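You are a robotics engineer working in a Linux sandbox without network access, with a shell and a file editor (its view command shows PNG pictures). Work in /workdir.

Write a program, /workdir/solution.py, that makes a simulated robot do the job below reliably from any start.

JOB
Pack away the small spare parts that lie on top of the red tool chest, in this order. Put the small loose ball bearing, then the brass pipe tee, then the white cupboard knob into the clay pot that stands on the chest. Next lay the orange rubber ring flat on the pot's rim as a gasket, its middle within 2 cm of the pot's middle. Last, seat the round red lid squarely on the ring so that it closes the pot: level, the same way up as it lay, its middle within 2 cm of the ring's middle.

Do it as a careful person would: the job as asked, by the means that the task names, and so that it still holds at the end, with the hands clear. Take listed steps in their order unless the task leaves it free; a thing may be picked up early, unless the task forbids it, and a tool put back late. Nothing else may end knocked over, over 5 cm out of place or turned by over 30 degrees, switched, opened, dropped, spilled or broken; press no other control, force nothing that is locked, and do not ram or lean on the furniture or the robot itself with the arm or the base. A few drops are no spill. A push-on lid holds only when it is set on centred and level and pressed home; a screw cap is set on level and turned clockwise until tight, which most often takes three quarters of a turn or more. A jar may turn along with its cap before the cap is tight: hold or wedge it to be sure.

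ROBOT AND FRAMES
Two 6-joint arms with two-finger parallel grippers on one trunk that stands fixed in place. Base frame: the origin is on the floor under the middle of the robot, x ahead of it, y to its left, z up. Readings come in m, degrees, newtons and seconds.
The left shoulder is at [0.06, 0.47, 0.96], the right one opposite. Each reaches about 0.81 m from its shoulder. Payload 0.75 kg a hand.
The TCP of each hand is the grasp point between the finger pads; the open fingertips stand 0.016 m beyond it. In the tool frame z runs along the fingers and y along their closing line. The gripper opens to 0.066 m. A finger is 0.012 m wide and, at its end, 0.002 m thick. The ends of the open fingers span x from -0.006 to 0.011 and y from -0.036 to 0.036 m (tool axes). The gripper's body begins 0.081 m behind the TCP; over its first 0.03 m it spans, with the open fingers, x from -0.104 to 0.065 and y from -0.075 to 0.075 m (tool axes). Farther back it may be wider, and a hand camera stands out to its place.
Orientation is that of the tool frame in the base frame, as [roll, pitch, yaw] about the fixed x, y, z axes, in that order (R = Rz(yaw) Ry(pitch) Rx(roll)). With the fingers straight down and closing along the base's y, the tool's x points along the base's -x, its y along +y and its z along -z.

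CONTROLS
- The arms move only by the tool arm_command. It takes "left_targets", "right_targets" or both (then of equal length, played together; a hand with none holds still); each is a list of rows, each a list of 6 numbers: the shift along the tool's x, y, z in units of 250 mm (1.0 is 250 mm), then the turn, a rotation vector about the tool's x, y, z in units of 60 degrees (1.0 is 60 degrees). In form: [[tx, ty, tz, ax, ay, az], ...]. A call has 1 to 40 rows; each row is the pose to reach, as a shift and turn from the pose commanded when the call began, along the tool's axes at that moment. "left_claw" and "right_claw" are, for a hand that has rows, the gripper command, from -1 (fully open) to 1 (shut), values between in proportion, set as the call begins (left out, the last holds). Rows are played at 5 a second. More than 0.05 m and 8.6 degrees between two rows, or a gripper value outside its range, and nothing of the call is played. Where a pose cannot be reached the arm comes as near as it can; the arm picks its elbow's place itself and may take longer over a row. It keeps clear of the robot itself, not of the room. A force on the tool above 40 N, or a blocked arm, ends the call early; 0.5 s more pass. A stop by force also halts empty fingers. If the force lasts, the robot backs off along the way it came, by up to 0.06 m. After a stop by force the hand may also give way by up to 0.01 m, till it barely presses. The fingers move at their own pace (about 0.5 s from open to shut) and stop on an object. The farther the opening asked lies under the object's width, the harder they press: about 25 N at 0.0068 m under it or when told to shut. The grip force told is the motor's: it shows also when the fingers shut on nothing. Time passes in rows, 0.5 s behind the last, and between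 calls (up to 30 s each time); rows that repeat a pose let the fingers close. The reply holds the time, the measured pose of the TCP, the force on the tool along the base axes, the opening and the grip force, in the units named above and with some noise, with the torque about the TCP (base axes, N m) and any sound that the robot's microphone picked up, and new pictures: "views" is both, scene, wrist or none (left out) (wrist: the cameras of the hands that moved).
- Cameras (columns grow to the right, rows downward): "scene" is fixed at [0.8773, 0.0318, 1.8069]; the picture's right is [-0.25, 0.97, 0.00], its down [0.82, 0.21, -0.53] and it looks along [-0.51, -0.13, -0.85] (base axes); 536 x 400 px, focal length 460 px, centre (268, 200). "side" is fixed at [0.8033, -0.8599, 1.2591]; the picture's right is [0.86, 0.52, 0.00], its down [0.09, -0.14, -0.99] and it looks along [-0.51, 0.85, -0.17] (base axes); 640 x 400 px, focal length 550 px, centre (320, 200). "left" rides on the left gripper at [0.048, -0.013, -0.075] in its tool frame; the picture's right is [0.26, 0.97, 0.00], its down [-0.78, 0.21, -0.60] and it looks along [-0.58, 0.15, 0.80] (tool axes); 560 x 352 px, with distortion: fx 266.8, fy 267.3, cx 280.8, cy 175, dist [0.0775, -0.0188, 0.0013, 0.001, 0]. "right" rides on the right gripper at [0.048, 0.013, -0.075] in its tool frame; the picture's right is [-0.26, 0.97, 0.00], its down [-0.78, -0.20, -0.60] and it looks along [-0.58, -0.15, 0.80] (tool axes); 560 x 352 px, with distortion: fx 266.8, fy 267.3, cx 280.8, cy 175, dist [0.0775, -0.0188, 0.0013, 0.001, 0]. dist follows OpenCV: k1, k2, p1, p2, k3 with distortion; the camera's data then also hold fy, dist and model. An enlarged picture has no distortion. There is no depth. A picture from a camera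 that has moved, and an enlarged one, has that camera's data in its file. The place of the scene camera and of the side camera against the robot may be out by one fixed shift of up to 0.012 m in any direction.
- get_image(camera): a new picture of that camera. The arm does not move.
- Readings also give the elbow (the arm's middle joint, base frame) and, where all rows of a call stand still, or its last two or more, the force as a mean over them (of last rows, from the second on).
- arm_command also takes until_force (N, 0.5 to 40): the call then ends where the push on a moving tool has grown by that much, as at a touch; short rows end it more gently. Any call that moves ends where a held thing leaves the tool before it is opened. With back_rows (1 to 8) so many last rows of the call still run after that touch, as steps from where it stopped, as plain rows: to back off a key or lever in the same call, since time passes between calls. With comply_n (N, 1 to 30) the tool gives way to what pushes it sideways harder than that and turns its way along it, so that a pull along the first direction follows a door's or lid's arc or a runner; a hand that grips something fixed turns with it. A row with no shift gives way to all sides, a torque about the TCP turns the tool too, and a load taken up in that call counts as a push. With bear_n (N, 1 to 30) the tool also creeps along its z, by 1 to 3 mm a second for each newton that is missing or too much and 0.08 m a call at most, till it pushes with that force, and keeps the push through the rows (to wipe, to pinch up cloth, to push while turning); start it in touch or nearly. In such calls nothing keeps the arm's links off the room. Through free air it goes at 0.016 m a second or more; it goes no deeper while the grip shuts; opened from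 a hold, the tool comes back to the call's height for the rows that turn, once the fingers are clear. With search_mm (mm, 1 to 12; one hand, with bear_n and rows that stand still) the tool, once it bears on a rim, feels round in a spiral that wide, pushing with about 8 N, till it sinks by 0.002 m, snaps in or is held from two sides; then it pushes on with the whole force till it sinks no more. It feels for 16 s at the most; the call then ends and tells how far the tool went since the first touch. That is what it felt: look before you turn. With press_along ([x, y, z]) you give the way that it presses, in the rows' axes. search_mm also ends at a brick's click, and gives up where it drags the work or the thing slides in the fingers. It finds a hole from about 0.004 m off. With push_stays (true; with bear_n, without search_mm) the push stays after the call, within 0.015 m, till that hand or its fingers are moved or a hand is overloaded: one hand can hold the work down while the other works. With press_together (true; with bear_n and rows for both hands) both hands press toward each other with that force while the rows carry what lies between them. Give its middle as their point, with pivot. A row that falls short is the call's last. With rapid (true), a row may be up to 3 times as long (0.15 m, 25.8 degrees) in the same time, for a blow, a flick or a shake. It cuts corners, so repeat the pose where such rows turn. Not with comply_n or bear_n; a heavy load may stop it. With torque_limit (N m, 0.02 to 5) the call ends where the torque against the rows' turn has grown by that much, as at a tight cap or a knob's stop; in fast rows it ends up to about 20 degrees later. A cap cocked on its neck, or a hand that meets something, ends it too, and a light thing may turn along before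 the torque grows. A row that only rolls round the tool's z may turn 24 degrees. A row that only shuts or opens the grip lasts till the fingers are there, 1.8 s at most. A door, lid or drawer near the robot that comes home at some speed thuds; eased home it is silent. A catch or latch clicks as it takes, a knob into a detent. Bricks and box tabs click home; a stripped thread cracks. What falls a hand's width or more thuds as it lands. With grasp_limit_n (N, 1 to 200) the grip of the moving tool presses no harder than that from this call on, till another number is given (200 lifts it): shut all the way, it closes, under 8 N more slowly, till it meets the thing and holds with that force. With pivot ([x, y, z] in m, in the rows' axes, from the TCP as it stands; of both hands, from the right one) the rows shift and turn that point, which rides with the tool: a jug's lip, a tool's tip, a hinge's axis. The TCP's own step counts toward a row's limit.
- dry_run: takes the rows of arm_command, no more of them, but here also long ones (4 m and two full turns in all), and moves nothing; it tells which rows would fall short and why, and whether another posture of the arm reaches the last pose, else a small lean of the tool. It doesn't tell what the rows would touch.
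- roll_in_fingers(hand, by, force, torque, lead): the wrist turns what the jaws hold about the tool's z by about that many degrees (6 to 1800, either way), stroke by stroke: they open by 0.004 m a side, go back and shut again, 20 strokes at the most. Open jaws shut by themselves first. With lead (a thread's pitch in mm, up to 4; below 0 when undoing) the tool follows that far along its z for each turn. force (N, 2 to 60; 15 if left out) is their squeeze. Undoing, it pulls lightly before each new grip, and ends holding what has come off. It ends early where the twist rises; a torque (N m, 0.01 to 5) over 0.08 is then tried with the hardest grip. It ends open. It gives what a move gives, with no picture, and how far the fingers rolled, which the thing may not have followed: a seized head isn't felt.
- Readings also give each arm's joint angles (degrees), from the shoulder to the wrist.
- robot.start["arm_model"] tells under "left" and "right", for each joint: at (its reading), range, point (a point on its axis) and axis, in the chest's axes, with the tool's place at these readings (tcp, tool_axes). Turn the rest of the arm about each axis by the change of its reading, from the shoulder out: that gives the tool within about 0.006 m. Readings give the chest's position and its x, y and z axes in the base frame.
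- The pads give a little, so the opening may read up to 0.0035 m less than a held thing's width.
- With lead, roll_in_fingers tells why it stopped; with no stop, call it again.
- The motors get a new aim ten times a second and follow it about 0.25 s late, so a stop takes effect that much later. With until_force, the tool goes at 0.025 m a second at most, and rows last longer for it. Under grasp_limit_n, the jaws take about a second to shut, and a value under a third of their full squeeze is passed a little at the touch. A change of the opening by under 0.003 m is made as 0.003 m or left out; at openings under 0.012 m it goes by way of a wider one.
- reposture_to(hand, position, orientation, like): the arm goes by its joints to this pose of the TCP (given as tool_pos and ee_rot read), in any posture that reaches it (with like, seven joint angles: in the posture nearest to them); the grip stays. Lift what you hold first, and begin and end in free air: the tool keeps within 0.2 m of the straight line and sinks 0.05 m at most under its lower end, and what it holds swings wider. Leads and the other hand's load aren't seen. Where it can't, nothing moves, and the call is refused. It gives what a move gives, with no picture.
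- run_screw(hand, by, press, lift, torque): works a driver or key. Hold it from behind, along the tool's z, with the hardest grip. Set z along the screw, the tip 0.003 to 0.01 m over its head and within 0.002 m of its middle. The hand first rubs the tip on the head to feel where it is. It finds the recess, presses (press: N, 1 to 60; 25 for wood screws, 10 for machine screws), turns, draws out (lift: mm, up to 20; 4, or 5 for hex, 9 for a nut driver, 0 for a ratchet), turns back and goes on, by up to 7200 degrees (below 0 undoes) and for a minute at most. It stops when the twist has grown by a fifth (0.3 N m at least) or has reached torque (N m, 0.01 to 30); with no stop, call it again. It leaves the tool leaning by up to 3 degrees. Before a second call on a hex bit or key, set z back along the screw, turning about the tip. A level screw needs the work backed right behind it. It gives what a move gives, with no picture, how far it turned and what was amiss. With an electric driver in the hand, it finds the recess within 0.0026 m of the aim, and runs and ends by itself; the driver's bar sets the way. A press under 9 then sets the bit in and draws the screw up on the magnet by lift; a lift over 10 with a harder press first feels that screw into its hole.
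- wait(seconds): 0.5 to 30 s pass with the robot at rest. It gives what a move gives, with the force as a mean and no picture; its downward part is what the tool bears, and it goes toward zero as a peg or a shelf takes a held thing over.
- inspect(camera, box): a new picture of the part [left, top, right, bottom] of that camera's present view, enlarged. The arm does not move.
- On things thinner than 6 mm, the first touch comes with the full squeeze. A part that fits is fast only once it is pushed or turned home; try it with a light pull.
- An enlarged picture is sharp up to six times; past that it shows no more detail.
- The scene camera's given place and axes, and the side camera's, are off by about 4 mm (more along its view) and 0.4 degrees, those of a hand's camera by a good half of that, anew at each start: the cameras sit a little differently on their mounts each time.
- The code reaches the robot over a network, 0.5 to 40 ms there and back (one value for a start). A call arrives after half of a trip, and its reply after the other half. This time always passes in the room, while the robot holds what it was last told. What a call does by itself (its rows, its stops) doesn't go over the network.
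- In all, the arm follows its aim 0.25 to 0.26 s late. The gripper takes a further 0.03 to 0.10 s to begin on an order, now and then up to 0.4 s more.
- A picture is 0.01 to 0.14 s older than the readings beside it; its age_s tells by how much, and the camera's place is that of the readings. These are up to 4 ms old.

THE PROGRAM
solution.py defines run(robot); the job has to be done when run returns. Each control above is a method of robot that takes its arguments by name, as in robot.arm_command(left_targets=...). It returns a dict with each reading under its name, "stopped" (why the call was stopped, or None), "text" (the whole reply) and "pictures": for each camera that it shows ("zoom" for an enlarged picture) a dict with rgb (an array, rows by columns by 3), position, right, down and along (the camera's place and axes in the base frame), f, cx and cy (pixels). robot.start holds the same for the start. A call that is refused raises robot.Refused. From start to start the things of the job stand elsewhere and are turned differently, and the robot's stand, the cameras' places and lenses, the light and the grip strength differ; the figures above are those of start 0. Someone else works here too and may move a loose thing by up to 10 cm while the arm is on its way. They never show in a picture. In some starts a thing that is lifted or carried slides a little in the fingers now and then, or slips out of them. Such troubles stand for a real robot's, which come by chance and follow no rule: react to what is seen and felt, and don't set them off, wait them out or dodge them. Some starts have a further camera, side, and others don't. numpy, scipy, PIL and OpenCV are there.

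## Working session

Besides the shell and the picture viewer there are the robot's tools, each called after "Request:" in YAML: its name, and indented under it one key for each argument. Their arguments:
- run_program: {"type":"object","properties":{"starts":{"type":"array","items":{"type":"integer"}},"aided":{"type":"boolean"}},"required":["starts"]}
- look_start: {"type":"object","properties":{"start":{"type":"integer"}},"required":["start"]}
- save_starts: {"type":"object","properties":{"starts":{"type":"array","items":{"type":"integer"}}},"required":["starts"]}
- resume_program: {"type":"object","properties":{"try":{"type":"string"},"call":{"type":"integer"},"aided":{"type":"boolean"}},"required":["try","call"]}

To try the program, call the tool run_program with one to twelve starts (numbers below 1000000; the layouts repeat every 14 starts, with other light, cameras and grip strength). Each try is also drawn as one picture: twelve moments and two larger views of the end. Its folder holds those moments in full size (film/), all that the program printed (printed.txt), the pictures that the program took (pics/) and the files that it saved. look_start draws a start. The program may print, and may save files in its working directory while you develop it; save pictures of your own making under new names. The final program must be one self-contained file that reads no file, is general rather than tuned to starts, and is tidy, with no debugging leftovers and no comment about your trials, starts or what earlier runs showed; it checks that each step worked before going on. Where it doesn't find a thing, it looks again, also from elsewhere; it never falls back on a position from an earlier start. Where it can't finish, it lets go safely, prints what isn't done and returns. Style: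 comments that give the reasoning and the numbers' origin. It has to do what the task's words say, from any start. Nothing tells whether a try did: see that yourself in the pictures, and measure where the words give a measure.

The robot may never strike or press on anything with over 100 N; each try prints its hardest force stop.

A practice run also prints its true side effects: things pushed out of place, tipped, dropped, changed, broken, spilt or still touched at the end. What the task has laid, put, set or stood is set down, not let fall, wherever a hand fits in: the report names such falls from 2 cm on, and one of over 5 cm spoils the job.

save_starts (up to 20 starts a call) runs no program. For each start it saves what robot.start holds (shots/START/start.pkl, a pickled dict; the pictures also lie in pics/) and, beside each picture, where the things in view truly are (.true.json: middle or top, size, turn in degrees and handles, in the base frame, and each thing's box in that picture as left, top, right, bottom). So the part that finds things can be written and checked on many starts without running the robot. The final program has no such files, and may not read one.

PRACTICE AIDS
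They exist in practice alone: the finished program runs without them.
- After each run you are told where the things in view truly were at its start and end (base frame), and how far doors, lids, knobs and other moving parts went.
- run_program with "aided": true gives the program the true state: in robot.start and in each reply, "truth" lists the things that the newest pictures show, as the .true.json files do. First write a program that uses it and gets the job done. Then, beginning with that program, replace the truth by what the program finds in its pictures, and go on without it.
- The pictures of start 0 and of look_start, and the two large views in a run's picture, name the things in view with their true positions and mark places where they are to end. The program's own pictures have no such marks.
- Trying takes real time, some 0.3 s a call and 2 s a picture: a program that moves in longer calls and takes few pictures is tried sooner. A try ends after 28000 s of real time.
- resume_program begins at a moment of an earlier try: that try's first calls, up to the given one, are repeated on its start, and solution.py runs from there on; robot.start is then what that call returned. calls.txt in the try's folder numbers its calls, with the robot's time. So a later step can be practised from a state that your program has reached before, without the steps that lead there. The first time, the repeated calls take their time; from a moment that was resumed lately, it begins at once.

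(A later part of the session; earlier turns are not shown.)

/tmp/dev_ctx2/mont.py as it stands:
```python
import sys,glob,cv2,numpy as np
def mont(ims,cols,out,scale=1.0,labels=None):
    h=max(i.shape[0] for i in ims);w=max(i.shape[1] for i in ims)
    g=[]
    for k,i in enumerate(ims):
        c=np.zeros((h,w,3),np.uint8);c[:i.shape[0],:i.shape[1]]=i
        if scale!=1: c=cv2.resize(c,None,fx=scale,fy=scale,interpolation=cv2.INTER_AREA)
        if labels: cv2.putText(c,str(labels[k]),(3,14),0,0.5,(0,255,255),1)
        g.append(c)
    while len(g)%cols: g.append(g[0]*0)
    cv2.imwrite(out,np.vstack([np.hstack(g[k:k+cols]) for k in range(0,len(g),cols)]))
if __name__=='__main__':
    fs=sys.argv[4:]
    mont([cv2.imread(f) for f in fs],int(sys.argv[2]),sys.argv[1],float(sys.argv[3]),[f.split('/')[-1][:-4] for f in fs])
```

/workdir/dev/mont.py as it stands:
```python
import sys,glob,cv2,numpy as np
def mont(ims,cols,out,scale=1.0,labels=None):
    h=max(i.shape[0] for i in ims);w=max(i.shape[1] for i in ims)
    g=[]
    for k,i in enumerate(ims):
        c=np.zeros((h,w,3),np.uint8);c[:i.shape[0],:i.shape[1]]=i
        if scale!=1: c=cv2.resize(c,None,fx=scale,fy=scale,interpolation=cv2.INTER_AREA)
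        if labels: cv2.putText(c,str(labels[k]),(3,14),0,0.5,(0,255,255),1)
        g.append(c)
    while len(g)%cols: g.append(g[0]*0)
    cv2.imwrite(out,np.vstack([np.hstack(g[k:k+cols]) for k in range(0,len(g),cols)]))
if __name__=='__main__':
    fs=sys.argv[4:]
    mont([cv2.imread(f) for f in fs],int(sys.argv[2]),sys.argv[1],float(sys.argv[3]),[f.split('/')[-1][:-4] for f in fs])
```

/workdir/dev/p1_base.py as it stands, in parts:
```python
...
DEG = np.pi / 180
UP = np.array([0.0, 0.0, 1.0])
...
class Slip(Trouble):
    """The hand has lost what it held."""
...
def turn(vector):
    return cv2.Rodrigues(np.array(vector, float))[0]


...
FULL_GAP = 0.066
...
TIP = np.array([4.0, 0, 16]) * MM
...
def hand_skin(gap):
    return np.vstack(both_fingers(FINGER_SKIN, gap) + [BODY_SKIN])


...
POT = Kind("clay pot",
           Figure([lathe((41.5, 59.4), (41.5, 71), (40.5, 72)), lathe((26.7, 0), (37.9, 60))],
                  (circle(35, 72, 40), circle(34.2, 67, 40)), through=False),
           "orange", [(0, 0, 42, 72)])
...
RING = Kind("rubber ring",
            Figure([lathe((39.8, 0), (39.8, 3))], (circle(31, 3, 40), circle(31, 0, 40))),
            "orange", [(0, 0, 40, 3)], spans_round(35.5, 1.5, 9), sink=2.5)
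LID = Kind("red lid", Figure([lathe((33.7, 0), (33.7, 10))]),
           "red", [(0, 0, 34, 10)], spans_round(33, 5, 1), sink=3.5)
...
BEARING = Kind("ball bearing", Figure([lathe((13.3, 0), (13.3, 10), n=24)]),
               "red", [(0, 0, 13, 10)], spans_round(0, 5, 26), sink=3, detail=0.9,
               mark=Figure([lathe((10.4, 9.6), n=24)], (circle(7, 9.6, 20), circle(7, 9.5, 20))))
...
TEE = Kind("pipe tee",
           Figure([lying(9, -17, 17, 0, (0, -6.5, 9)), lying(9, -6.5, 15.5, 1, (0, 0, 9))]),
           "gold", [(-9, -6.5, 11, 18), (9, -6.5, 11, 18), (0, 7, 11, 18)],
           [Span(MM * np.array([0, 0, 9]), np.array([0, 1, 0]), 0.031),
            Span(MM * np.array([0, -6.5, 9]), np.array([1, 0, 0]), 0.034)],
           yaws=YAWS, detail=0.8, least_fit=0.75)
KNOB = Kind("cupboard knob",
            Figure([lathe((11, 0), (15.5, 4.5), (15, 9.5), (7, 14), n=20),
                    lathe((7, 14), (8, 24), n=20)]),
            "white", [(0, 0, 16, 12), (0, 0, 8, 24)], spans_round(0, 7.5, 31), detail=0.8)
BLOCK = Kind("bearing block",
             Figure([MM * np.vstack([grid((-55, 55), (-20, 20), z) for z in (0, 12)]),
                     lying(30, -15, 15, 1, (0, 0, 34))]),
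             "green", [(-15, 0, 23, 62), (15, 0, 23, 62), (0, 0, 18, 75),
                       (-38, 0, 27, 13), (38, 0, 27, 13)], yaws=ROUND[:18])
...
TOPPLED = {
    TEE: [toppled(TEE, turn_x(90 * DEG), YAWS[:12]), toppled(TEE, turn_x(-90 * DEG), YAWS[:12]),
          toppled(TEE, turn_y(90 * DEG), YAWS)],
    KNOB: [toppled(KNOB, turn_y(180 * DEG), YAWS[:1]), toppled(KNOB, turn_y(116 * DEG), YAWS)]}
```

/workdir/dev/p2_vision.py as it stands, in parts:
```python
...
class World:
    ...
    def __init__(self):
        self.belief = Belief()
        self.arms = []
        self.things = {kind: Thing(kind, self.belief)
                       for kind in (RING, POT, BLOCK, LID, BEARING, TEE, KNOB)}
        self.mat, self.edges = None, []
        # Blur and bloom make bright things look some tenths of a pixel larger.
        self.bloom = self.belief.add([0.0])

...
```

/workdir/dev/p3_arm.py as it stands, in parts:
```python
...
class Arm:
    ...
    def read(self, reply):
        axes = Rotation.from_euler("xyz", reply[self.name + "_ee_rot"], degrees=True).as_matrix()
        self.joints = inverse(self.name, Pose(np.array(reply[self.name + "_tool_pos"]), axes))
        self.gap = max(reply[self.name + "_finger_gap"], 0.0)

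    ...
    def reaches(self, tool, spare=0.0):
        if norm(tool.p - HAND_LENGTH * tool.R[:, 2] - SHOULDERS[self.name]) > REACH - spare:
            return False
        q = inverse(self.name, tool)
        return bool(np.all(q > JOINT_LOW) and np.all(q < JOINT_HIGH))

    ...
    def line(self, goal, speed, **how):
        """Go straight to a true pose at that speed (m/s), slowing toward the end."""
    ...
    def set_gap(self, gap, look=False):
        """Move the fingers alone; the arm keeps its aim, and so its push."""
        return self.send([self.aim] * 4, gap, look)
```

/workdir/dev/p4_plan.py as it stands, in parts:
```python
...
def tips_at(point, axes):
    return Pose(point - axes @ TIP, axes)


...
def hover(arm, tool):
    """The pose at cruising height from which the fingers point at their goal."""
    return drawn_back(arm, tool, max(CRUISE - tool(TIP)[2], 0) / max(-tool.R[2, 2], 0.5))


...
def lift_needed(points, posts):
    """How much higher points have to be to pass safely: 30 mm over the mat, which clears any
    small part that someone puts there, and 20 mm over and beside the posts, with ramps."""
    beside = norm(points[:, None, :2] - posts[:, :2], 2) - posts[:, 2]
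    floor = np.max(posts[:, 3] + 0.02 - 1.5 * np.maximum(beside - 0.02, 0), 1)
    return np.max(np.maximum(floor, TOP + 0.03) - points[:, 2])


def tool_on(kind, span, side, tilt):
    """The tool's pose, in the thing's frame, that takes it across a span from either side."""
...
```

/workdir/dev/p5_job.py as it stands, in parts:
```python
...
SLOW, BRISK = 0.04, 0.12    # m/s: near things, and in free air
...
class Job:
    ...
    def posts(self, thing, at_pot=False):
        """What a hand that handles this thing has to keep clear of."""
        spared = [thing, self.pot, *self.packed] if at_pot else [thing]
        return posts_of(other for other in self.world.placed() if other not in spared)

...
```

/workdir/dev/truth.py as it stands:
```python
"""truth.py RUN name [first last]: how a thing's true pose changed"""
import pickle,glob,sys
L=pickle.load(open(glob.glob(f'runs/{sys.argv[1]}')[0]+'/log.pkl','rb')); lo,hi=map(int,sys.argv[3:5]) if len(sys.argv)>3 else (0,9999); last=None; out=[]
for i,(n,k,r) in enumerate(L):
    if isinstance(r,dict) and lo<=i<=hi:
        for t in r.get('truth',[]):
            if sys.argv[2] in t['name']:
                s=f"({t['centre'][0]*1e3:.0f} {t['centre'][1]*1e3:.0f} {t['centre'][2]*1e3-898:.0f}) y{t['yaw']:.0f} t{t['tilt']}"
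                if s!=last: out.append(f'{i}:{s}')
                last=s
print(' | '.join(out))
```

```bash
cd /workdir && python3 - <<'E'
import sys,re; sys.path.insert(0,'dev'); from sub import sub
sub('p2_vision.py','for kind in (RING, POT, BLOCK, LID, BEARING, TEE, KNOB)}','for kind in (POT, RING, BLOCK, LID, BEARING, TEE, KNOB)}')
E
cat > dev/p8_drop.py <<'E'


# test of the recovery: lets parts fall on purpose
_carry, _DROPS = Job.carry, {}
def _drop(s, thing, plan, check):
    n = _DROPS.get(thing, 0)
    if thing.postures[0] in (BEARING, TEE, KNOB) and n < 2:
        _DROPS[thing] = n + 1
        arm = thing.holder
        rng = np.random.default_rng(int(abs(s.robot.start['left_tool_pos'][0]) * 1e4) + sum(_DROPS.values()))
        high = hover(arm, arm.tool)
        arm.line(high, BRISK)
        for _ in range(30):
            pose = tips_at(high(TIP) - 0.02 * UP, high.R @ turn([*rng.uniform(-.8, .8, 2), 0]))
            if arm.reaches(pose, .01) and lift_needed(pose(hand_skin(.066)), s.posts(thing)) < 0:
                arm.line(pose, BRISK); break
        arm.set_gap(FULL_GAP)
        arm.line(high, BRISK)
        raise Slip('test drop')
    return _carry(s, thing, plan, check)
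Job.carry = _drop
E
cat > dev/build.sh <<'E'
#!/bin/sh
cd /workdir
cat dev/p1_base.py dev/p2_vision.py dev/p3_arm.py dev/p4_plan.py dev/p5_job.py > solution.py
[ "$1" = drop ] && cat dev/p8_drop.py >> solution.py
[ "$1" = final ] || cat dev/p9_log.py >> solution.py
python3 -m py_compile solution.py
E
sh dev/build.sh drop; python3 dev/testfp.py; python3 -m pyflakes solution.py 2>/dev/null | head; cat > /tmp/t.py <<'E'
exec(open('solution.py').read().split('# test of')[0])
for k,v in TOPPLED.items():
    for t in v: print(t.name,np.round(t.posts,1),[(np.round(s.middle*1e3,1),np.round(s.across,2),s.width) for s in t.spans][:2],len(t.spans))
print(len(RING.spans),len(KNOB.spans), tool_on(RING,RING.spans[0],1,20*DEG)(TIP), tool_on(TEE,TEE.spans[0],1,0)(TIP),tool_on(TEE,TEE.spans[0],1,0).R)
E
python3 /tmp/t.py
```

```text
on 0 scene 0 193 seen 0 [0.   0.   0.08 0.23 0.49]
on 0 scene 1 62 seen 0 [0.   0.   0.02 0.13 0.18]
on 1 scene 0 14 seen 13 [0.76 0.79 0.89 0.95 1.  ]
on 1 scene 1 15 seen 14 [0.68 0.72 0.89 0.99 1.  ]
pipe tee [[ 0.   0.  19.2 31. ]] [(array([0., 0., 9.]), array([1., 0., 0.]), 0.034)] 1
pipe tee [[ 0.   0.  19.2 31. ]] [(array([ 0.,  0., 22.]), array([1., 0., 0.]), 0.034)] 1
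pipe tee [[ 0.   0.  17.9 34. ]] [(array([ 0.,  0., 17.]), array([0., 1., 0.]), 0.031)] 1
cupboard knob [[ 0.   0.  15.5 24. ]] [(array([ 0. ,  0. , 16.5]), array([-1.,  0., -0.]), 0.031), (array([ 0. ,  0. , 16.5]), array([-0.98, -0.17, -0.  ]), 0.031)] 18
cupboard knob [[ 0.   0.  16.9 29.7]] [(array([-3.4,  0. , 14.4]), array([-0., -1., -0.]), 0.031)] 1
36 18 [0.0355     0.00375877 0.00036808] [0.     0.     0.0035] [[ 1.0000000e+00 -1.2246468e-16  0.0000000e+00]
 [-1.2246468e-16 -1.0000000e+00  0.0000000e+00]
 [ 0.0000000e+00  0.0000000e+00 -1.0000000e+00]]
```

Request:
run_program:
  starts: [28,29,30,31,32,33,34,35]
  aided: true

```text
start 28: the program ran to its end; ended at 227 s after 101 calls; force stops 0; side effects: ball bearing was dropped, not set down; picture: runs/010_start28/film.png
truly, at the start (base frame, m): ball bearing middle [0.389, -0.045, 0.903], turned 64.0 degrees; clay pot middle [0.487, 0.092, 0.934], turned -60.0 degrees; pipe tee middle [0.454, -0.007, 0.907], turned -172.0 degrees; cupboard knob middle [0.314, 0.015, 0.91], turned 145.0 degrees; rubber jar ring middle [0.588, 0.208, 0.899], turned 11.0 degrees; spare jar lid middle [0.331, 0.094, 0.903], turned 25.0 degrees; tool chest spanners drawer middle [0.453, 0.07, 0.817], slid to 0.0 (shut 0.0, open 0.304); bearing block middle [0.417, -0.17, 0.935], turned -98.0 degrees
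truly, at the end (base frame, m): ball bearing middle [0.188, 0.107, 0.051], turned -82.0 degrees; clay pot middle [0.487, 0.092, 0.934], turned -60.0 degrees; pipe tee middle [0.454, -0.007, 0.907], turned -172.0 degrees; cupboard knob middle [0.314, 0.015, 0.91], turned 145.0 degrees; rubber jar ring middle [0.588, 0.208, 0.899], turned 11.0 degrees; spare jar lid middle [0.331, 0.094, 0.903], turned 25.0 degrees
truly, parts that move: tool chest spanners drawer slides from 0 (shut) to 304 (open) mm: 0 at the start, 0 to 0 on the way, 0 at the end; tool chest sockets drawer slides from 0 (shut) to 304 (open) mm: 0 at the start, 0 to 0 on the way, 0 at the end; tool chest drivers drawer slides from 0 (shut) to 304 (open) mm: 0 at the start, 0 to 0 on the way, 0 at the end
ball bearing: test drop
ball bearing: test drop
Stopping: no view shows the ball bearing.
Not in place: ball bearing, pipe tee, cupboard knob, rubber ring, red lid
calls 102 real 446 cpu 45

start 29: the program ran to its end; ended at 533 s after 224 calls; force stops 0; side effects: ball bearing on the floor; picture: runs/010_start29/film.png
truly, at the start (base frame, m): ball bearing middle [0.365, -0.046, 0.903], turned 14.0 degrees; clay pot middle [0.535, 0.045, 0.934], turned -26.0 degrees; pipe tee middle [0.541, -0.047, 0.907], turned -142.0 degrees; cupboard knob middle [0.369, 0.006, 0.91], turned -5.0 degrees; rubber jar ring middle [0.628, 0.202, 0.899], turned -37.0 degrees; spare jar lid middle [0.383, 0.162, 0.903], turned -146.0 degrees; bearing block middle [0.538, -0.22, 0.935], turned -98.0 degrees; tool chest spanners drawer middle [0.503, 0.02, 0.817], slid to 0.0 (shut 0.0, open 0.304)
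truly, at the end (base frame, m): 
truly, parts that move: tool chest spanners drawer slides from 0 (shut) to 304 (open) mm: 0 at the start, 0 to 0 on the way, 0 at the end; tool chest sockets drawer slides from 0 (shut) to 304 (open) mm: 0 at the start, 0 to 0 on the way, 0 at the end; tool chest drivers drawer slides from 0 (shut) to 304 (open) mm: 0 at the start, 0 to 0 on the way, 0 at the end; tool chest pliers drawer slides from 0 (shut) to 304 (open) mm: 0 at the start, 0 to 0 on the way, 0 at the end; tool chest clamps drawer slides from 0 (shut) to 304 (open) mm: 0 at the start, 0 to 0 on the way, 0 at the end
ball bearing: test drop
ball bearing: it is not seen where it was
ball bearing: it is not seen where it was
ball bearing: it is not seen where it was
Stopping: no view shows the ball bearing.
Not in place: ball bearing, pipe tee, cupboard knob, rubber ring, red lid
calls 225 real 903 cpu 98

start 30: the program ran to its end; ended at 255 s after 115 calls; force stops 0; side effects: none; picture: runs/010_start30/film.png
truly, at the start (base frame, m): ball bearing middle [0.441, -0.097, 0.903], turned -115.0 degrees; clay pot middle [0.499, 0.043, 0.934], turned -176.0 degrees; pipe tee middle [0.491, -0.123, 0.907], turned -86.0 degrees; cupboard knob middle [0.459, -0.04, 0.91], turned 139.0 degrees; rubber jar ring middle [0.414, 0.162, 0.899], turned -1.0 degrees; spare jar lid middle [0.468, 0.271, 0.903], turned 7.0 degrees; bearing block middle [0.45, -0.22, 0.935], turned -98.0 degrees; tool chest spanners drawer middle [0.453, 0.02, 0.817], slid to 0.0 (shut 0.0, open 0.304)
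truly, at the end (base frame, m): ball bearing middle [0.005, -0.222, 0.051], turned -48.0 degrees; clay pot middle [0.499, 0.043, 0.934], turned -176.0 degrees; pipe tee middle [0.491, -0.123, 0.907], turned -86.0 degrees; cupboard knob middle [0.459, -0.04, 0.91], turned 139.0 degrees; rubber jar ring middle [0.414, 0.162, 0.899], turned -1.0 degrees; spare jar lid middle [0.468, 0.271, 0.903], turned 7.0 degrees
truly, parts that move: tool chest spanners drawer slides from 0 (shut) to 304 (open) mm: 0 at the start, 0 to 0 on the way, 0 at the end; tool chest sockets drawer slides from 0 (shut) to 304 (open) mm: 0 at the start, 0 to 0 on the way, 0 at the end; tool chest drivers drawer slides from 0 (shut) to 304 (open) mm: 0 at the start, 0 to 0 on the way, 0 at the end; tool chest pliers drawer slides from 0 (shut) to 304 (open) mm: 0 at the start, 0 to 0 on the way, 0 at the end; tool chest clamps drawer slides from 0 (shut) to 304 (open) mm: 0 at the start, 0 to 0 on the way, 0 at the end
ball bearing: test drop
ball bearing: test drop
Stopping: no view shows the ball bearing.
Not in place: ball bearing, pipe tee, cupboard knob, rubber ring, red lid
calls 116 real 488 cpu 37

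start 31: the program ran to its end; ended at 360 s after 213 calls; force stops 0; side effects: none; picture: runs/010_start31/film.png
truly, at the start (base frame, m): ball bearing middle [0.358, -0.133, 0.903], turned 122.0 degrees; clay pot middle [0.495, 0.047, 0.934], turned 49.0 degrees; pipe tee middle [0.475, -0.044, 0.907], turned 140.0 degrees; cupboard knob middle [0.374, 0.018, 0.91], turned -157.0 degrees; rubber jar ring middle [0.534, 0.238, 0.899], turned 6.0 degrees; spare jar lid middle [0.328, 0.256, 0.903], turned 172.0 degrees; bearing block middle [0.463, -0.22, 0.935], turned -98.0 degrees; tool chest spanners drawer middle [0.453, 0.02, 0.817], slid to 0.0 (shut 0.0, open 0.304)
truly, at the end (base frame, m): ball bearing middle [0.494, 0.042, 0.909], turned 108.0 degrees; clay pot middle [0.496, 0.048, 0.934], turned 49.0 degrees; pipe tee middle [0.497, 0.042, 0.923], turned 132.0 degrees; cupboard knob middle [0.499, 0.043, 0.945], turned -133.0 degrees; rubber jar ring middle [0.494, 0.048, 0.971], turned -14.0 degrees; spare jar lid middle [0.497, 0.048, 0.978], turned -174.0 degrees
truly, parts that move: tool chest spanners drawer slides from 0 (shut) to 304 (open) mm: 0 at the start, 0 to 0 on the way, 0 at the end
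ball bearing: test drop
ball bearing: test drop
pipe tee: test drop
pipe tee: test drop
cupboard knob: test drop
cupboard knob: test drop
The three parts are in the pot, and ring and lid close it.
calls 214 real 610 cpu 36

start 32: the program ran to its end; ended at 228 s after 103 calls; force stops 0; side effects: none; picture: runs/010_start32/film.png
truly, at the start (base frame, m): ball bearing middle [0.319, -0.038, 0.903], turned 69.0 degrees; clay pot middle [0.504, 0.082, 0.934], turned 92.0 degrees; pipe tee middle [0.472, -0.01, 0.907], turned 96.0 degrees; cupboard knob middle [0.383, -0.033, 0.91], turned 54.0 degrees; rubber jar ring middle [0.639, 0.214, 0.899], turned 55.0 degrees; spare jar lid middle [0.464, 0.366, 0.903], turned 167.0 degrees; tool chest spanners drawer middle [0.453, 0.12, 0.817], slid to 0.0 (shut 0.0, open 0.304)
truly, at the end (base frame, m): ball bearing middle [0.514, 0.032, 0.911], turned -7.0 degrees; clay pot middle [0.504, 0.082, 0.934], turned 92.0 degrees; pipe tee middle [0.472, -0.01, 0.907], turned 96.0 degrees; cupboard knob middle [0.383, -0.033, 0.91], turned 54.0 degrees; rubber jar ring middle [0.639, 0.214, 0.899], turned 55.0 degrees; spare jar lid middle [0.464, 0.366, 0.903], turned 167.0 degrees
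truly, parts that move: tool chest spanners drawer slides from 0 (shut) to 304 (open) mm: 0 at the start, 0 to 0 on the way, 0 at the end; tool chest sockets drawer slides from 0 (shut) to 304 (open) mm: 0 at the start, 0 to 0 on the way, 0 at the end; tool chest drivers drawer slides from 0 (shut) to 304 (open) mm: 0 at the start, 0 to 0 on the way, 0 at the end; tool chest pliers drawer slides from 0 (shut) to 304 (open) mm: 0 at the start, 0 to 0 on the way, 0 at the end; tool chest clamps drawer slides from 0 (shut) to 304 (open) mm: 0 at the start, 0 to 0 on the way, 0 at the end
ball bearing: test drop
ball bearing: test drop
Stopping: no view shows the ball bearing.
Not in place: ball bearing, pipe tee, cupboard knob, rubber ring, red lid
calls 104 real 386 cpu 34

start 33: the program ran to its end; ended at 201 s after 81 calls; force stops 0; side effects: ball bearing on the floor; picture: runs/010_start33/film.png
truly, at the start (base frame, m): ball bearing middle [0.334, -0.124, 0.903], turned 2.0 degrees; clay pot middle [0.483, 0.048, 0.934], turned 61.0 degrees; pipe tee middle [0.446, -0.069, 0.907], turned -36.0 degrees; cupboard knob middle [0.384, 0.046, 0.91], turned -116.0 degrees; rubber jar ring middle [0.502, 0.192, 0.899], turned -123.0 degrees; spare jar lid middle [0.383, 0.193, 0.903], turned 50.0 degrees; bearing block middle [0.355, -0.22, 0.935], turned -98.0 degrees; tool chest spanners drawer middle [0.453, 0.02, 0.817], slid to 0.0 (shut 0.0, open 0.304)
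truly, at the end (base frame, m): ball bearing middle [0.356, 0.219, 0.013], turned 14.0 degrees; clay pot middle [0.483, 0.048, 0.934], turned 61.0 degrees; pipe tee middle [0.446, -0.069, 0.907], turned -36.0 degrees; cupboard knob middle [0.384, 0.046, 0.91], turned -116.0 degrees; rubber jar ring middle [0.502, 0.192, 0.899], turned -123.0 degrees; spare jar lid middle [0.383, 0.193, 0.903], turned 50.0 degrees
truly, parts that move: tool chest spanners drawer slides from 0 (shut) to 304 (open) mm: 0 at the start, 0 to 0 on the way, 0 at the end; tool chest sockets drawer slides from 0 (shut) to 304 (open) mm: 0 at the start, 0 to 0 on the way, 0 at the end; tool chest drivers drawer slides from 0 (shut) to 304 (open) mm: 0 at the start, 0 to 0 on the way, 0 at the end
ball bearing: test drop
Stopping: no view shows the ball bearing.
Not in place: ball bearing, pipe tee, cupboard knob, rubber ring, red lid
calls 82 real 343 cpu 37

start 34: the program ran to its end; ended at 253 s after 97 calls; force stops 0; side effects: none; picture: runs/010_start34/film.png
truly, at the start (base frame, m): ball bearing middle [0.323, -0.148, 0.903], turned 8.0 degrees; clay pot middle [0.486, -0.06, 0.934], turned 90.0 degrees; pipe tee middle [0.477, -0.145, 0.907], turned -46.0 degrees; cupboard knob middle [0.416, -0.186, 0.91], turned 115.0 degrees; rubber jar ring middle [0.529, 0.202, 0.899], turned -110.0 degrees; spare jar lid middle [0.413, 0.164, 0.903], turned 53.0 degrees; bearing block middle [0.466, -0.32, 0.935], turned -98.0 degrees; tool chest spanners drawer middle [0.453, -0.08, 0.817], slid to 0.0 (shut 0.0, open 0.304)
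truly, at the end (base frame, m): ball bearing middle [0.336, -0.092, 0.911], turned -69.0 degrees; clay pot middle [0.486, -0.06, 0.934], turned 90.0 degrees; pipe tee middle [0.477, -0.145, 0.907], turned -46.0 degrees; cupboard knob middle [0.416, -0.186, 0.91], turned 115.0 degrees; rubber jar ring middle [0.529, 0.202, 0.899], turned -110.0 degrees; spare jar lid middle [0.413, 0.164, 0.903], turned 53.0 degrees; bearing block middle [0.466, -0.32, 0.935], turned -98.0 degrees
truly, parts that move: tool chest spanners drawer slides from 0 (shut) to 304 (open) mm: 0 at the start, 0 to 0 on the way, 0 at the end; tool chest sockets drawer slides from 0 (shut) to 304 (open) mm: 0 at the start, 0 to 0 on the way, 0 at the end; tool chest drivers drawer slides from 0 (shut) to 304 (open) mm: 0 at the start, 0 to 0 on the way, 0 at the end; tool chest pliers drawer slides from 0 (shut) to 304 (open) mm: 0 at the start, 0 to 0 on the way, 0 at the end; tool chest clamps drawer slides from 0 (shut) to 304 (open) mm: 0 at the start, 0 to 0 on the way, 0 at the end
ball bearing: test drop
ball bearing: test drop
Stopping: no view shows the ball bearing.
Not in place: ball bearing, pipe tee, cupboard knob, rubber ring, red lid
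calls 98 real 425 cpu 44

start 35: the program ran to its end; ended at 338 s after 177 calls; force stops 0; side effects: ball bearing on the floor; picture: runs/010_start35/film.png
truly, at the start (base frame, m): ball bearing middle [0.474, -0.167, 0.903], turned -81.0 degrees; clay pot middle [0.521, -0.052, 0.934], turned -122.0 degrees; pipe tee middle [0.551, -0.169, 0.907], turned 6.0 degrees; cupboard knob middle [0.436, -0.07, 0.91], turned -106.0 degrees; rubber jar ring middle [0.664, 0.21, 0.899], turned -131.0 degrees; spare jar lid middle [0.415, 0.169, 0.903], turned 97.0 degrees; tool chest spanners drawer middle [0.503, -0.03, 0.817], slid to 0.0 (shut 0.0, open 0.304)
truly, at the end (base frame, m): ball bearing middle [0.154, -0.548, 0.005], turned 142.0 degrees; clay pot middle [0.521, -0.052, 0.934], turned -122.0 degrees; pipe tee middle [0.552, -0.168, 0.907], turned 0.0 degrees; cupboard knob middle [0.436, -0.07, 0.91], turned -106.0 degrees; rubber jar ring middle [0.664, 0.21, 0.899], turned -131.0 degrees; spare jar lid middle [0.415, 0.169, 0.903], turned 97.0 degrees
truly, parts that move: tool chest spanners drawer slides from 0 (shut) to 304 (open) mm: 0 at the start, 0 to 0 on the way, 0 at the end; tool chest sockets drawer slides from 0 (shut) to 304 (open) mm: 0 at the start, 0 to 0 on the way, 0 at the end; tool chest drivers drawer slides from 0 (shut) to 304 (open) mm: 0 at the start, 0 to 0 on the way, 0 at the end
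ball bearing: test drop
ball bearing: test drop
ball bearing: it is not seen where it was
ball bearing: it is not seen where it was
Stopping: no view shows the ball bearing.
Not in place: ball bearing, pipe tee, cupboard knob, rubber ring, red lid
calls 178 real 595 cpu 67
```

```bash
cd /workdir && for s in 28 29 30 31 32 33 34 35; do echo "== $s"; python3 dev/truth.py 010_start$s "ball bearing" | tr '|' '\n' | awk '{printf "%s%s ",$1" "$2" "$3" ",$5}' | cut -c1-420; echo; done; python3 dev/truth.py 010_start31 tee| cut -c1-1200;  python3 dev/truth.py 010_start31 knob | cut -c1-1200; python3 dev/replay.py 010_start29 2>&1 | grep -v miss | grep -B3 -A3 "brg+" | cut -c1-160 | tail -50
```

```text
== 28
0:(389 -45 5) t0 16:(391 -44 5) t0 17:(390 -42 16) t1 18:(387 -37 28) t1 19:(360 7 124) t1 20:(362 14 103) t43 21:(331 -78 5) t0 30:(330 -76 5) t0 31:(329 -77 20) t1 32:(327 -73 24) t1 33:(307 -38 123) t1 34:(306 -36 103) t37 35:(188 107 -847) t0 

== 29
0:(365 -46 5) t0 28:(365 -47 5) t0 29:(364 -46 13) t1 30:(362 -42 39) t0 31:(346 -10 124) t1 32:(348 -8 107) t42 33:(-587 413 -657) t72 

== 30
0:(441 -97 5) t0 28:(443 -96 5) t1 29:(443 -95 18) t1 30:(428 -91 27) t1 31:(353 -64 121) t1 32:(357 -65 108) t34 33:(319 -83 5) t0 43:(318 -81 16) t1 44:(314 -77 31) t1 45:(294 -40 123) t1 46:(296 -35 106) t50 47:(5 -222 -847) t180 

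== 31
0:(358 -133 5) t0 22:(359 -134 6) t0 23:(360 -134 19) t0 24:(351 -124 28) t1 25:(318 -69 122) t1 26:(321 -65 104) t27 27:(394 -70 5) t180 36:(393 -71 5) t180 37:(392 -70 14) t179 38:(387 -60 31) t179 39:(367 -29 124) t179 40:(366 -28 107) t151 41:(439 -10 5) t0 51:(439 -9 5) t0 52:(439 -8 18) t1 53:(403 -10 81) t1 54:(483 57 100) t12 55:(490 54 91) t12 56:(495 44 71) t12 57:(499 41 51) t12 58:(494 41 11) t0 89:(495 4

== 32
0:(319 -38 5) t0 15:(318 -39 5) t0 16:(319 -37 12) t2 17:(317 -35 30) t2 18:(303 -13 122) t2 19:(304 -10 102) t10 20:(333 0 5) t0 30:(333 0 5) t0 31:(334 1 18) t0 32:(334 1 35) t0 33:(317 29 124) t0 34:(315 28 105) t50 35:(514 32 13) t90 

== 33
0:(334 -124 5) t0 14:(337 -125 6) t1 15:(338 -123 14) t1 16:(334 -111 34) t1 17:(318 -68 121) t1 18:(316 -68 105) t14 19:(257 74 -859) t74 20:(356 219 -885) t90 

== 34
0:(323 -148 5) t0 12:(323 -149 5) t0 13:(323 -150 16) t1 14:(322 -150 35) t1 15:(321 -150 125) t1 16:(322 -146 104) t19 17:(342 -155 5) t180 26:(342 -155 5) t180 27:(342 -156 16) t179 28:(341 -157 34) t179 29:(342 -156 124) t179 30:(343 -157 106) t154 31:(336 -92 13) t90 

== 35
0:(474 -167 5) t0 14:(473 -168 14) t0 15:(473 -167 34) t0 16:(473 -167 126) t0 17:(470 -169 103) t47 18:(541 -198 5) t0 27:(540 -198 5) t0 28:(540 -199 13) t0 29:(526 -207 87) t0 30:(518 -211 124) t0 31:(520 -215 108) t37 32:(209 -317 -842) t110 33:(154 -548 -893) t180 

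0:(475 -44 9) y140 t0 | 69:(477 -45 9) y140 t0 | 70:(476 -46 16) y140 t1 | 71:(464 -58 77) y140 t1 | 72:(456 -69 122) y140 t1 | 73:(456 -72 102) y145 t41 | 74:(454 14 17) y142 t90 | 84:(453 15 17) y-20 t90 | 85:(451 15 21) y-114 t90 | 86:(430 -11 108) y-127 t89 | 87:(427 -15 124) y-126 t89 | 88:(430 -16 105) y132 t101 | 89:(435 10 9) y-163 t0 | 99:(435 12 9) y-162 t0 | 100:(435 14 19) y-162 t1 | 101:(391 35 97) y-162 t1 | 102:(484 57 98) y136 t1 | 103:(490 53 93) y136 t0 | 104:(497 44 77) y135 t0 | 105:(500 43 57) y136 t1 | 106:(497 42 25) y131 t0 | 201:(497 42 25) y132 t1 | 203:(497 42 25) y132 t0 | 205:(497 42 25) y132 t1 | 207:(497 42 25) y132 t0
0:(374 18 12) y-157 t0 | 117:(373 17 12) y-156 t1 | 118:(372 18 22) y-156 t1 | 119:(372 17 46) y-156 t1 | 120:(351 50 132) y-156 t1 | 121:(346 51 113) y-155 t16 | 122:(402 27 13) y-87 t117 | 131:(402 27 13) y-88 t117 | 132:(401 27 25) y-88 t116 | 133:(394 29 68) y-88 t116 | 134:(380 43 125) y-88 t116 | 135:(377 42 105) y-77 t133 | 136:(442 1 13) y-115 t117 | 146:(442 -1 13) y-114 t117 | 147:(440 2 23) y-114 t117 | 148:(396 21 84) y-114 t117 | 149:(486 59 104) y-133 t140 | 150:(491 52 93) y-133 t139 | 151:(500 43 69) y-134 t140 | 152:(504 37 48) y-133 t140 | 153:(500 43 47) y-133 t117 | 201:(499 43 47) y-133 t116 | 203:(500 43 47) y-133 t117 | 205:(499 43 47) y-133 t116 | 207:(499 43 47) y-133 t117
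  14 view scene tee+0.93 pot+1.00 brg+1.00 knob+1.00 
  15 view scene pot+1.00 ring+0.99 
  16 view scene tee+0.98 pot+1.00 ring+0.99 
  17 view scene pot+1.00 ring+0.97 
  18 view scene lid+0.84 
  19 view scene ring+0.99 
  20 view scene brg+0.98 knob+0.95 
21 left 28 rows tip (394.1 105.7 150.9) tilt 1 gap 66.0 F [-15.8, 17.8, -9.2] lid(18.1 -57.1) 
  21 view left lid+1.00 knob+1.00 pot+0.98 ring+0.94 
  21 view left lid+1.00 knob+1.00 pot+0.98 ring+0.94 blk+0.93 
  22 view scene pot+1.00 ring+1.00 lid+1.00 
23 left 8 rows tip (341.9 -8.0 117.2) tilt 12 gap 66.0 F [-0.8, 1.4, 2.9] knob(-20.8 -14.0) 
  23 view left knob+1.00 brg+1.00 pot+0.98 tee?0.62 blk+0.91 
24 left 6 rows tip (356.5 -36.2 53.5) tilt 12 gap 66.0 F [-11.7, 20.2, -2.3] brg(-2.5 9.6) 
  24 view left knob+1.00 brg+1.00 tee?0.50 blk+0.85 
25 left 6 rows tip (356.2 -39.8 28.7) tilt 12 gap 41.8 F [-6.9, 13.7, -0.1] brg(-2.9 6.2) 
  25 view left knob+0.90 brg+1.00 blk+0.97 
26 left 5 rows tip (357.2 -43.3 14.8) tilt 12 gap 41.8 F [0.0, 2.1, 4.0] brg(-1.8 2.5) 
27 left 4 rows tip (358.3 -46.3 3.0) tilt 12 gap 41.8 F [0.7, -1.7, 5.4] brg(-0.7 -0.5) 
28 left 4 rows tip (358.5 -47.0 2.0) tilt 12 gap 25.1 F [6.6, -11.5, 9.5] brg(-0.6 -1.2) 
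29 left 4 rows tip (357.5 -46.4 10.5) tilt 12 gap 25.1 F [-0.5, 0.4, -7.7] knob(-5.5 -52.2) 
30 left 4 rows tip (355.5 -41.5 36.0) tilt 12 gap 25.1 F [6.0, -10.7, -4.5] knob(-7.5 -47.2) 
  30 view left brg+1.00 knob+1.00 tee?0.25 blk+0.90 brg@(-172.3 -87.0 33.6)t1 true(-173.0 -87.0 39.0)t0
31 left 7 rows tip (340.8 -8.7 120.4) tilt 12 gap 25.1 F [1.7, -2.3, -8.3] knob(-22.2 -14.3) 
32 left 10 rows tip (341.8 -9.2 104.1) tilt 54 gap 25.1 F [8.3, -12.4, -3.0] knob(-21.3 -14.9) 
33 left 4 rows tip (342.6 -8.5 104.3) tilt 54 gap 65.7 F [6.8, -9.5, -5.7] knob(-20.4 -14.2) 
--
  83 view right knob+1.00 lid+1.00 pot+0.89 blk+0.83 ring+1.00 
84 right 6 rows tip (375.4 -96.0 149.3) tilt 1 gap 66.0 F [6.3, 7.9, -2.0] knob(-44.2 -149.5) 
  84 view right knob+1.00 tee+1.00 blk+0.82 pot+0.84 ring+0.97 
  84 view right brg+0.60 knob+1.00 tee+1.00 blk+0.85 pot+0.84 ring+0.97 
  84 view right brg?0.05 knob+1.00 tee+1.00 blk+0.85 pot+0.84 ring+0.97 
  84 view right brg?0.07 knob+1.00 tee+1.00 blk+0.85 pot+0.84 ring+0.97 
85 right 29 rows tip (242.8 -614.9 186.0) tilt 15 gap 66.0 F [9.7, -5.4, 3.9] blk(-291.3 -398.1) 
--
106 left 31 rows tip (241.7 612.6 186.4) tilt 16 gap 65.7 F [11.2, 7.9, 5.1] lid(-136.9 449.6) 
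107 right 30 rows tip (376.1 -88.3 152.5) tilt 1 gap 66.0 F [-14.6, -20.6, -11.3] knob(-43.4 -142.1) 
  107 view right knob+1.00 tee+1.00 blk+0.87 pot+0.85 ring+0.91 
  107 view right brg+0.56 knob+1.00 tee+1.00 blk+0.89 pot+0.85 ring+0.94 
108 right 29 rows tip (240.6 -615.4 185.2) tilt 16 gap 66.0 F [7.8, -7.1, 3.8] blk(-293.8 -398.3) 
109 left 32 rows tip (334.7 39.4 121.8) tilt 1 gap 65.7 F [-3.5, 6.0, 0.4] brg(-5.8 1.5) 
  109 view left brg?0.02 lid?1.00 knob+0.96 tee+1.00 blk+0.84 
--
161 right 30 rows tip (376.6 -90.8 153.1) tilt 1 gap 66.0 F [-15.2, -20.1, -10.2] knob(-43.1 -144.9) 
  161 view right knob+0.96 tee+1.00 blk+0.88 pot+0.83 ring+0.94 
  161 view right brg?0.05 knob+0.95 tee+1.00 blk+0.89 pot+0.82 ring+0.94 
  161 view right brg+0.56 knob+0.95 tee+1.00 blk+0.88 pot+0.82 ring+0.94 
162 right 29 rows tip (242.2 -614.2 185.2) tilt 16 gap 66.0 F [10.9, -7.2, 6.2] blk(-292.0 -397.2) 
163 left 32 rows tip (335.4 36.8 122.1) tilt 1 gap 65.7 F [-14.4, 22.5, -9.4] brg(-5.2 0.1) 
  163 view left brg?0.05 knob+1.00 lid+0.99 pot+0.96 tee+0.96 blk+0.86 
```

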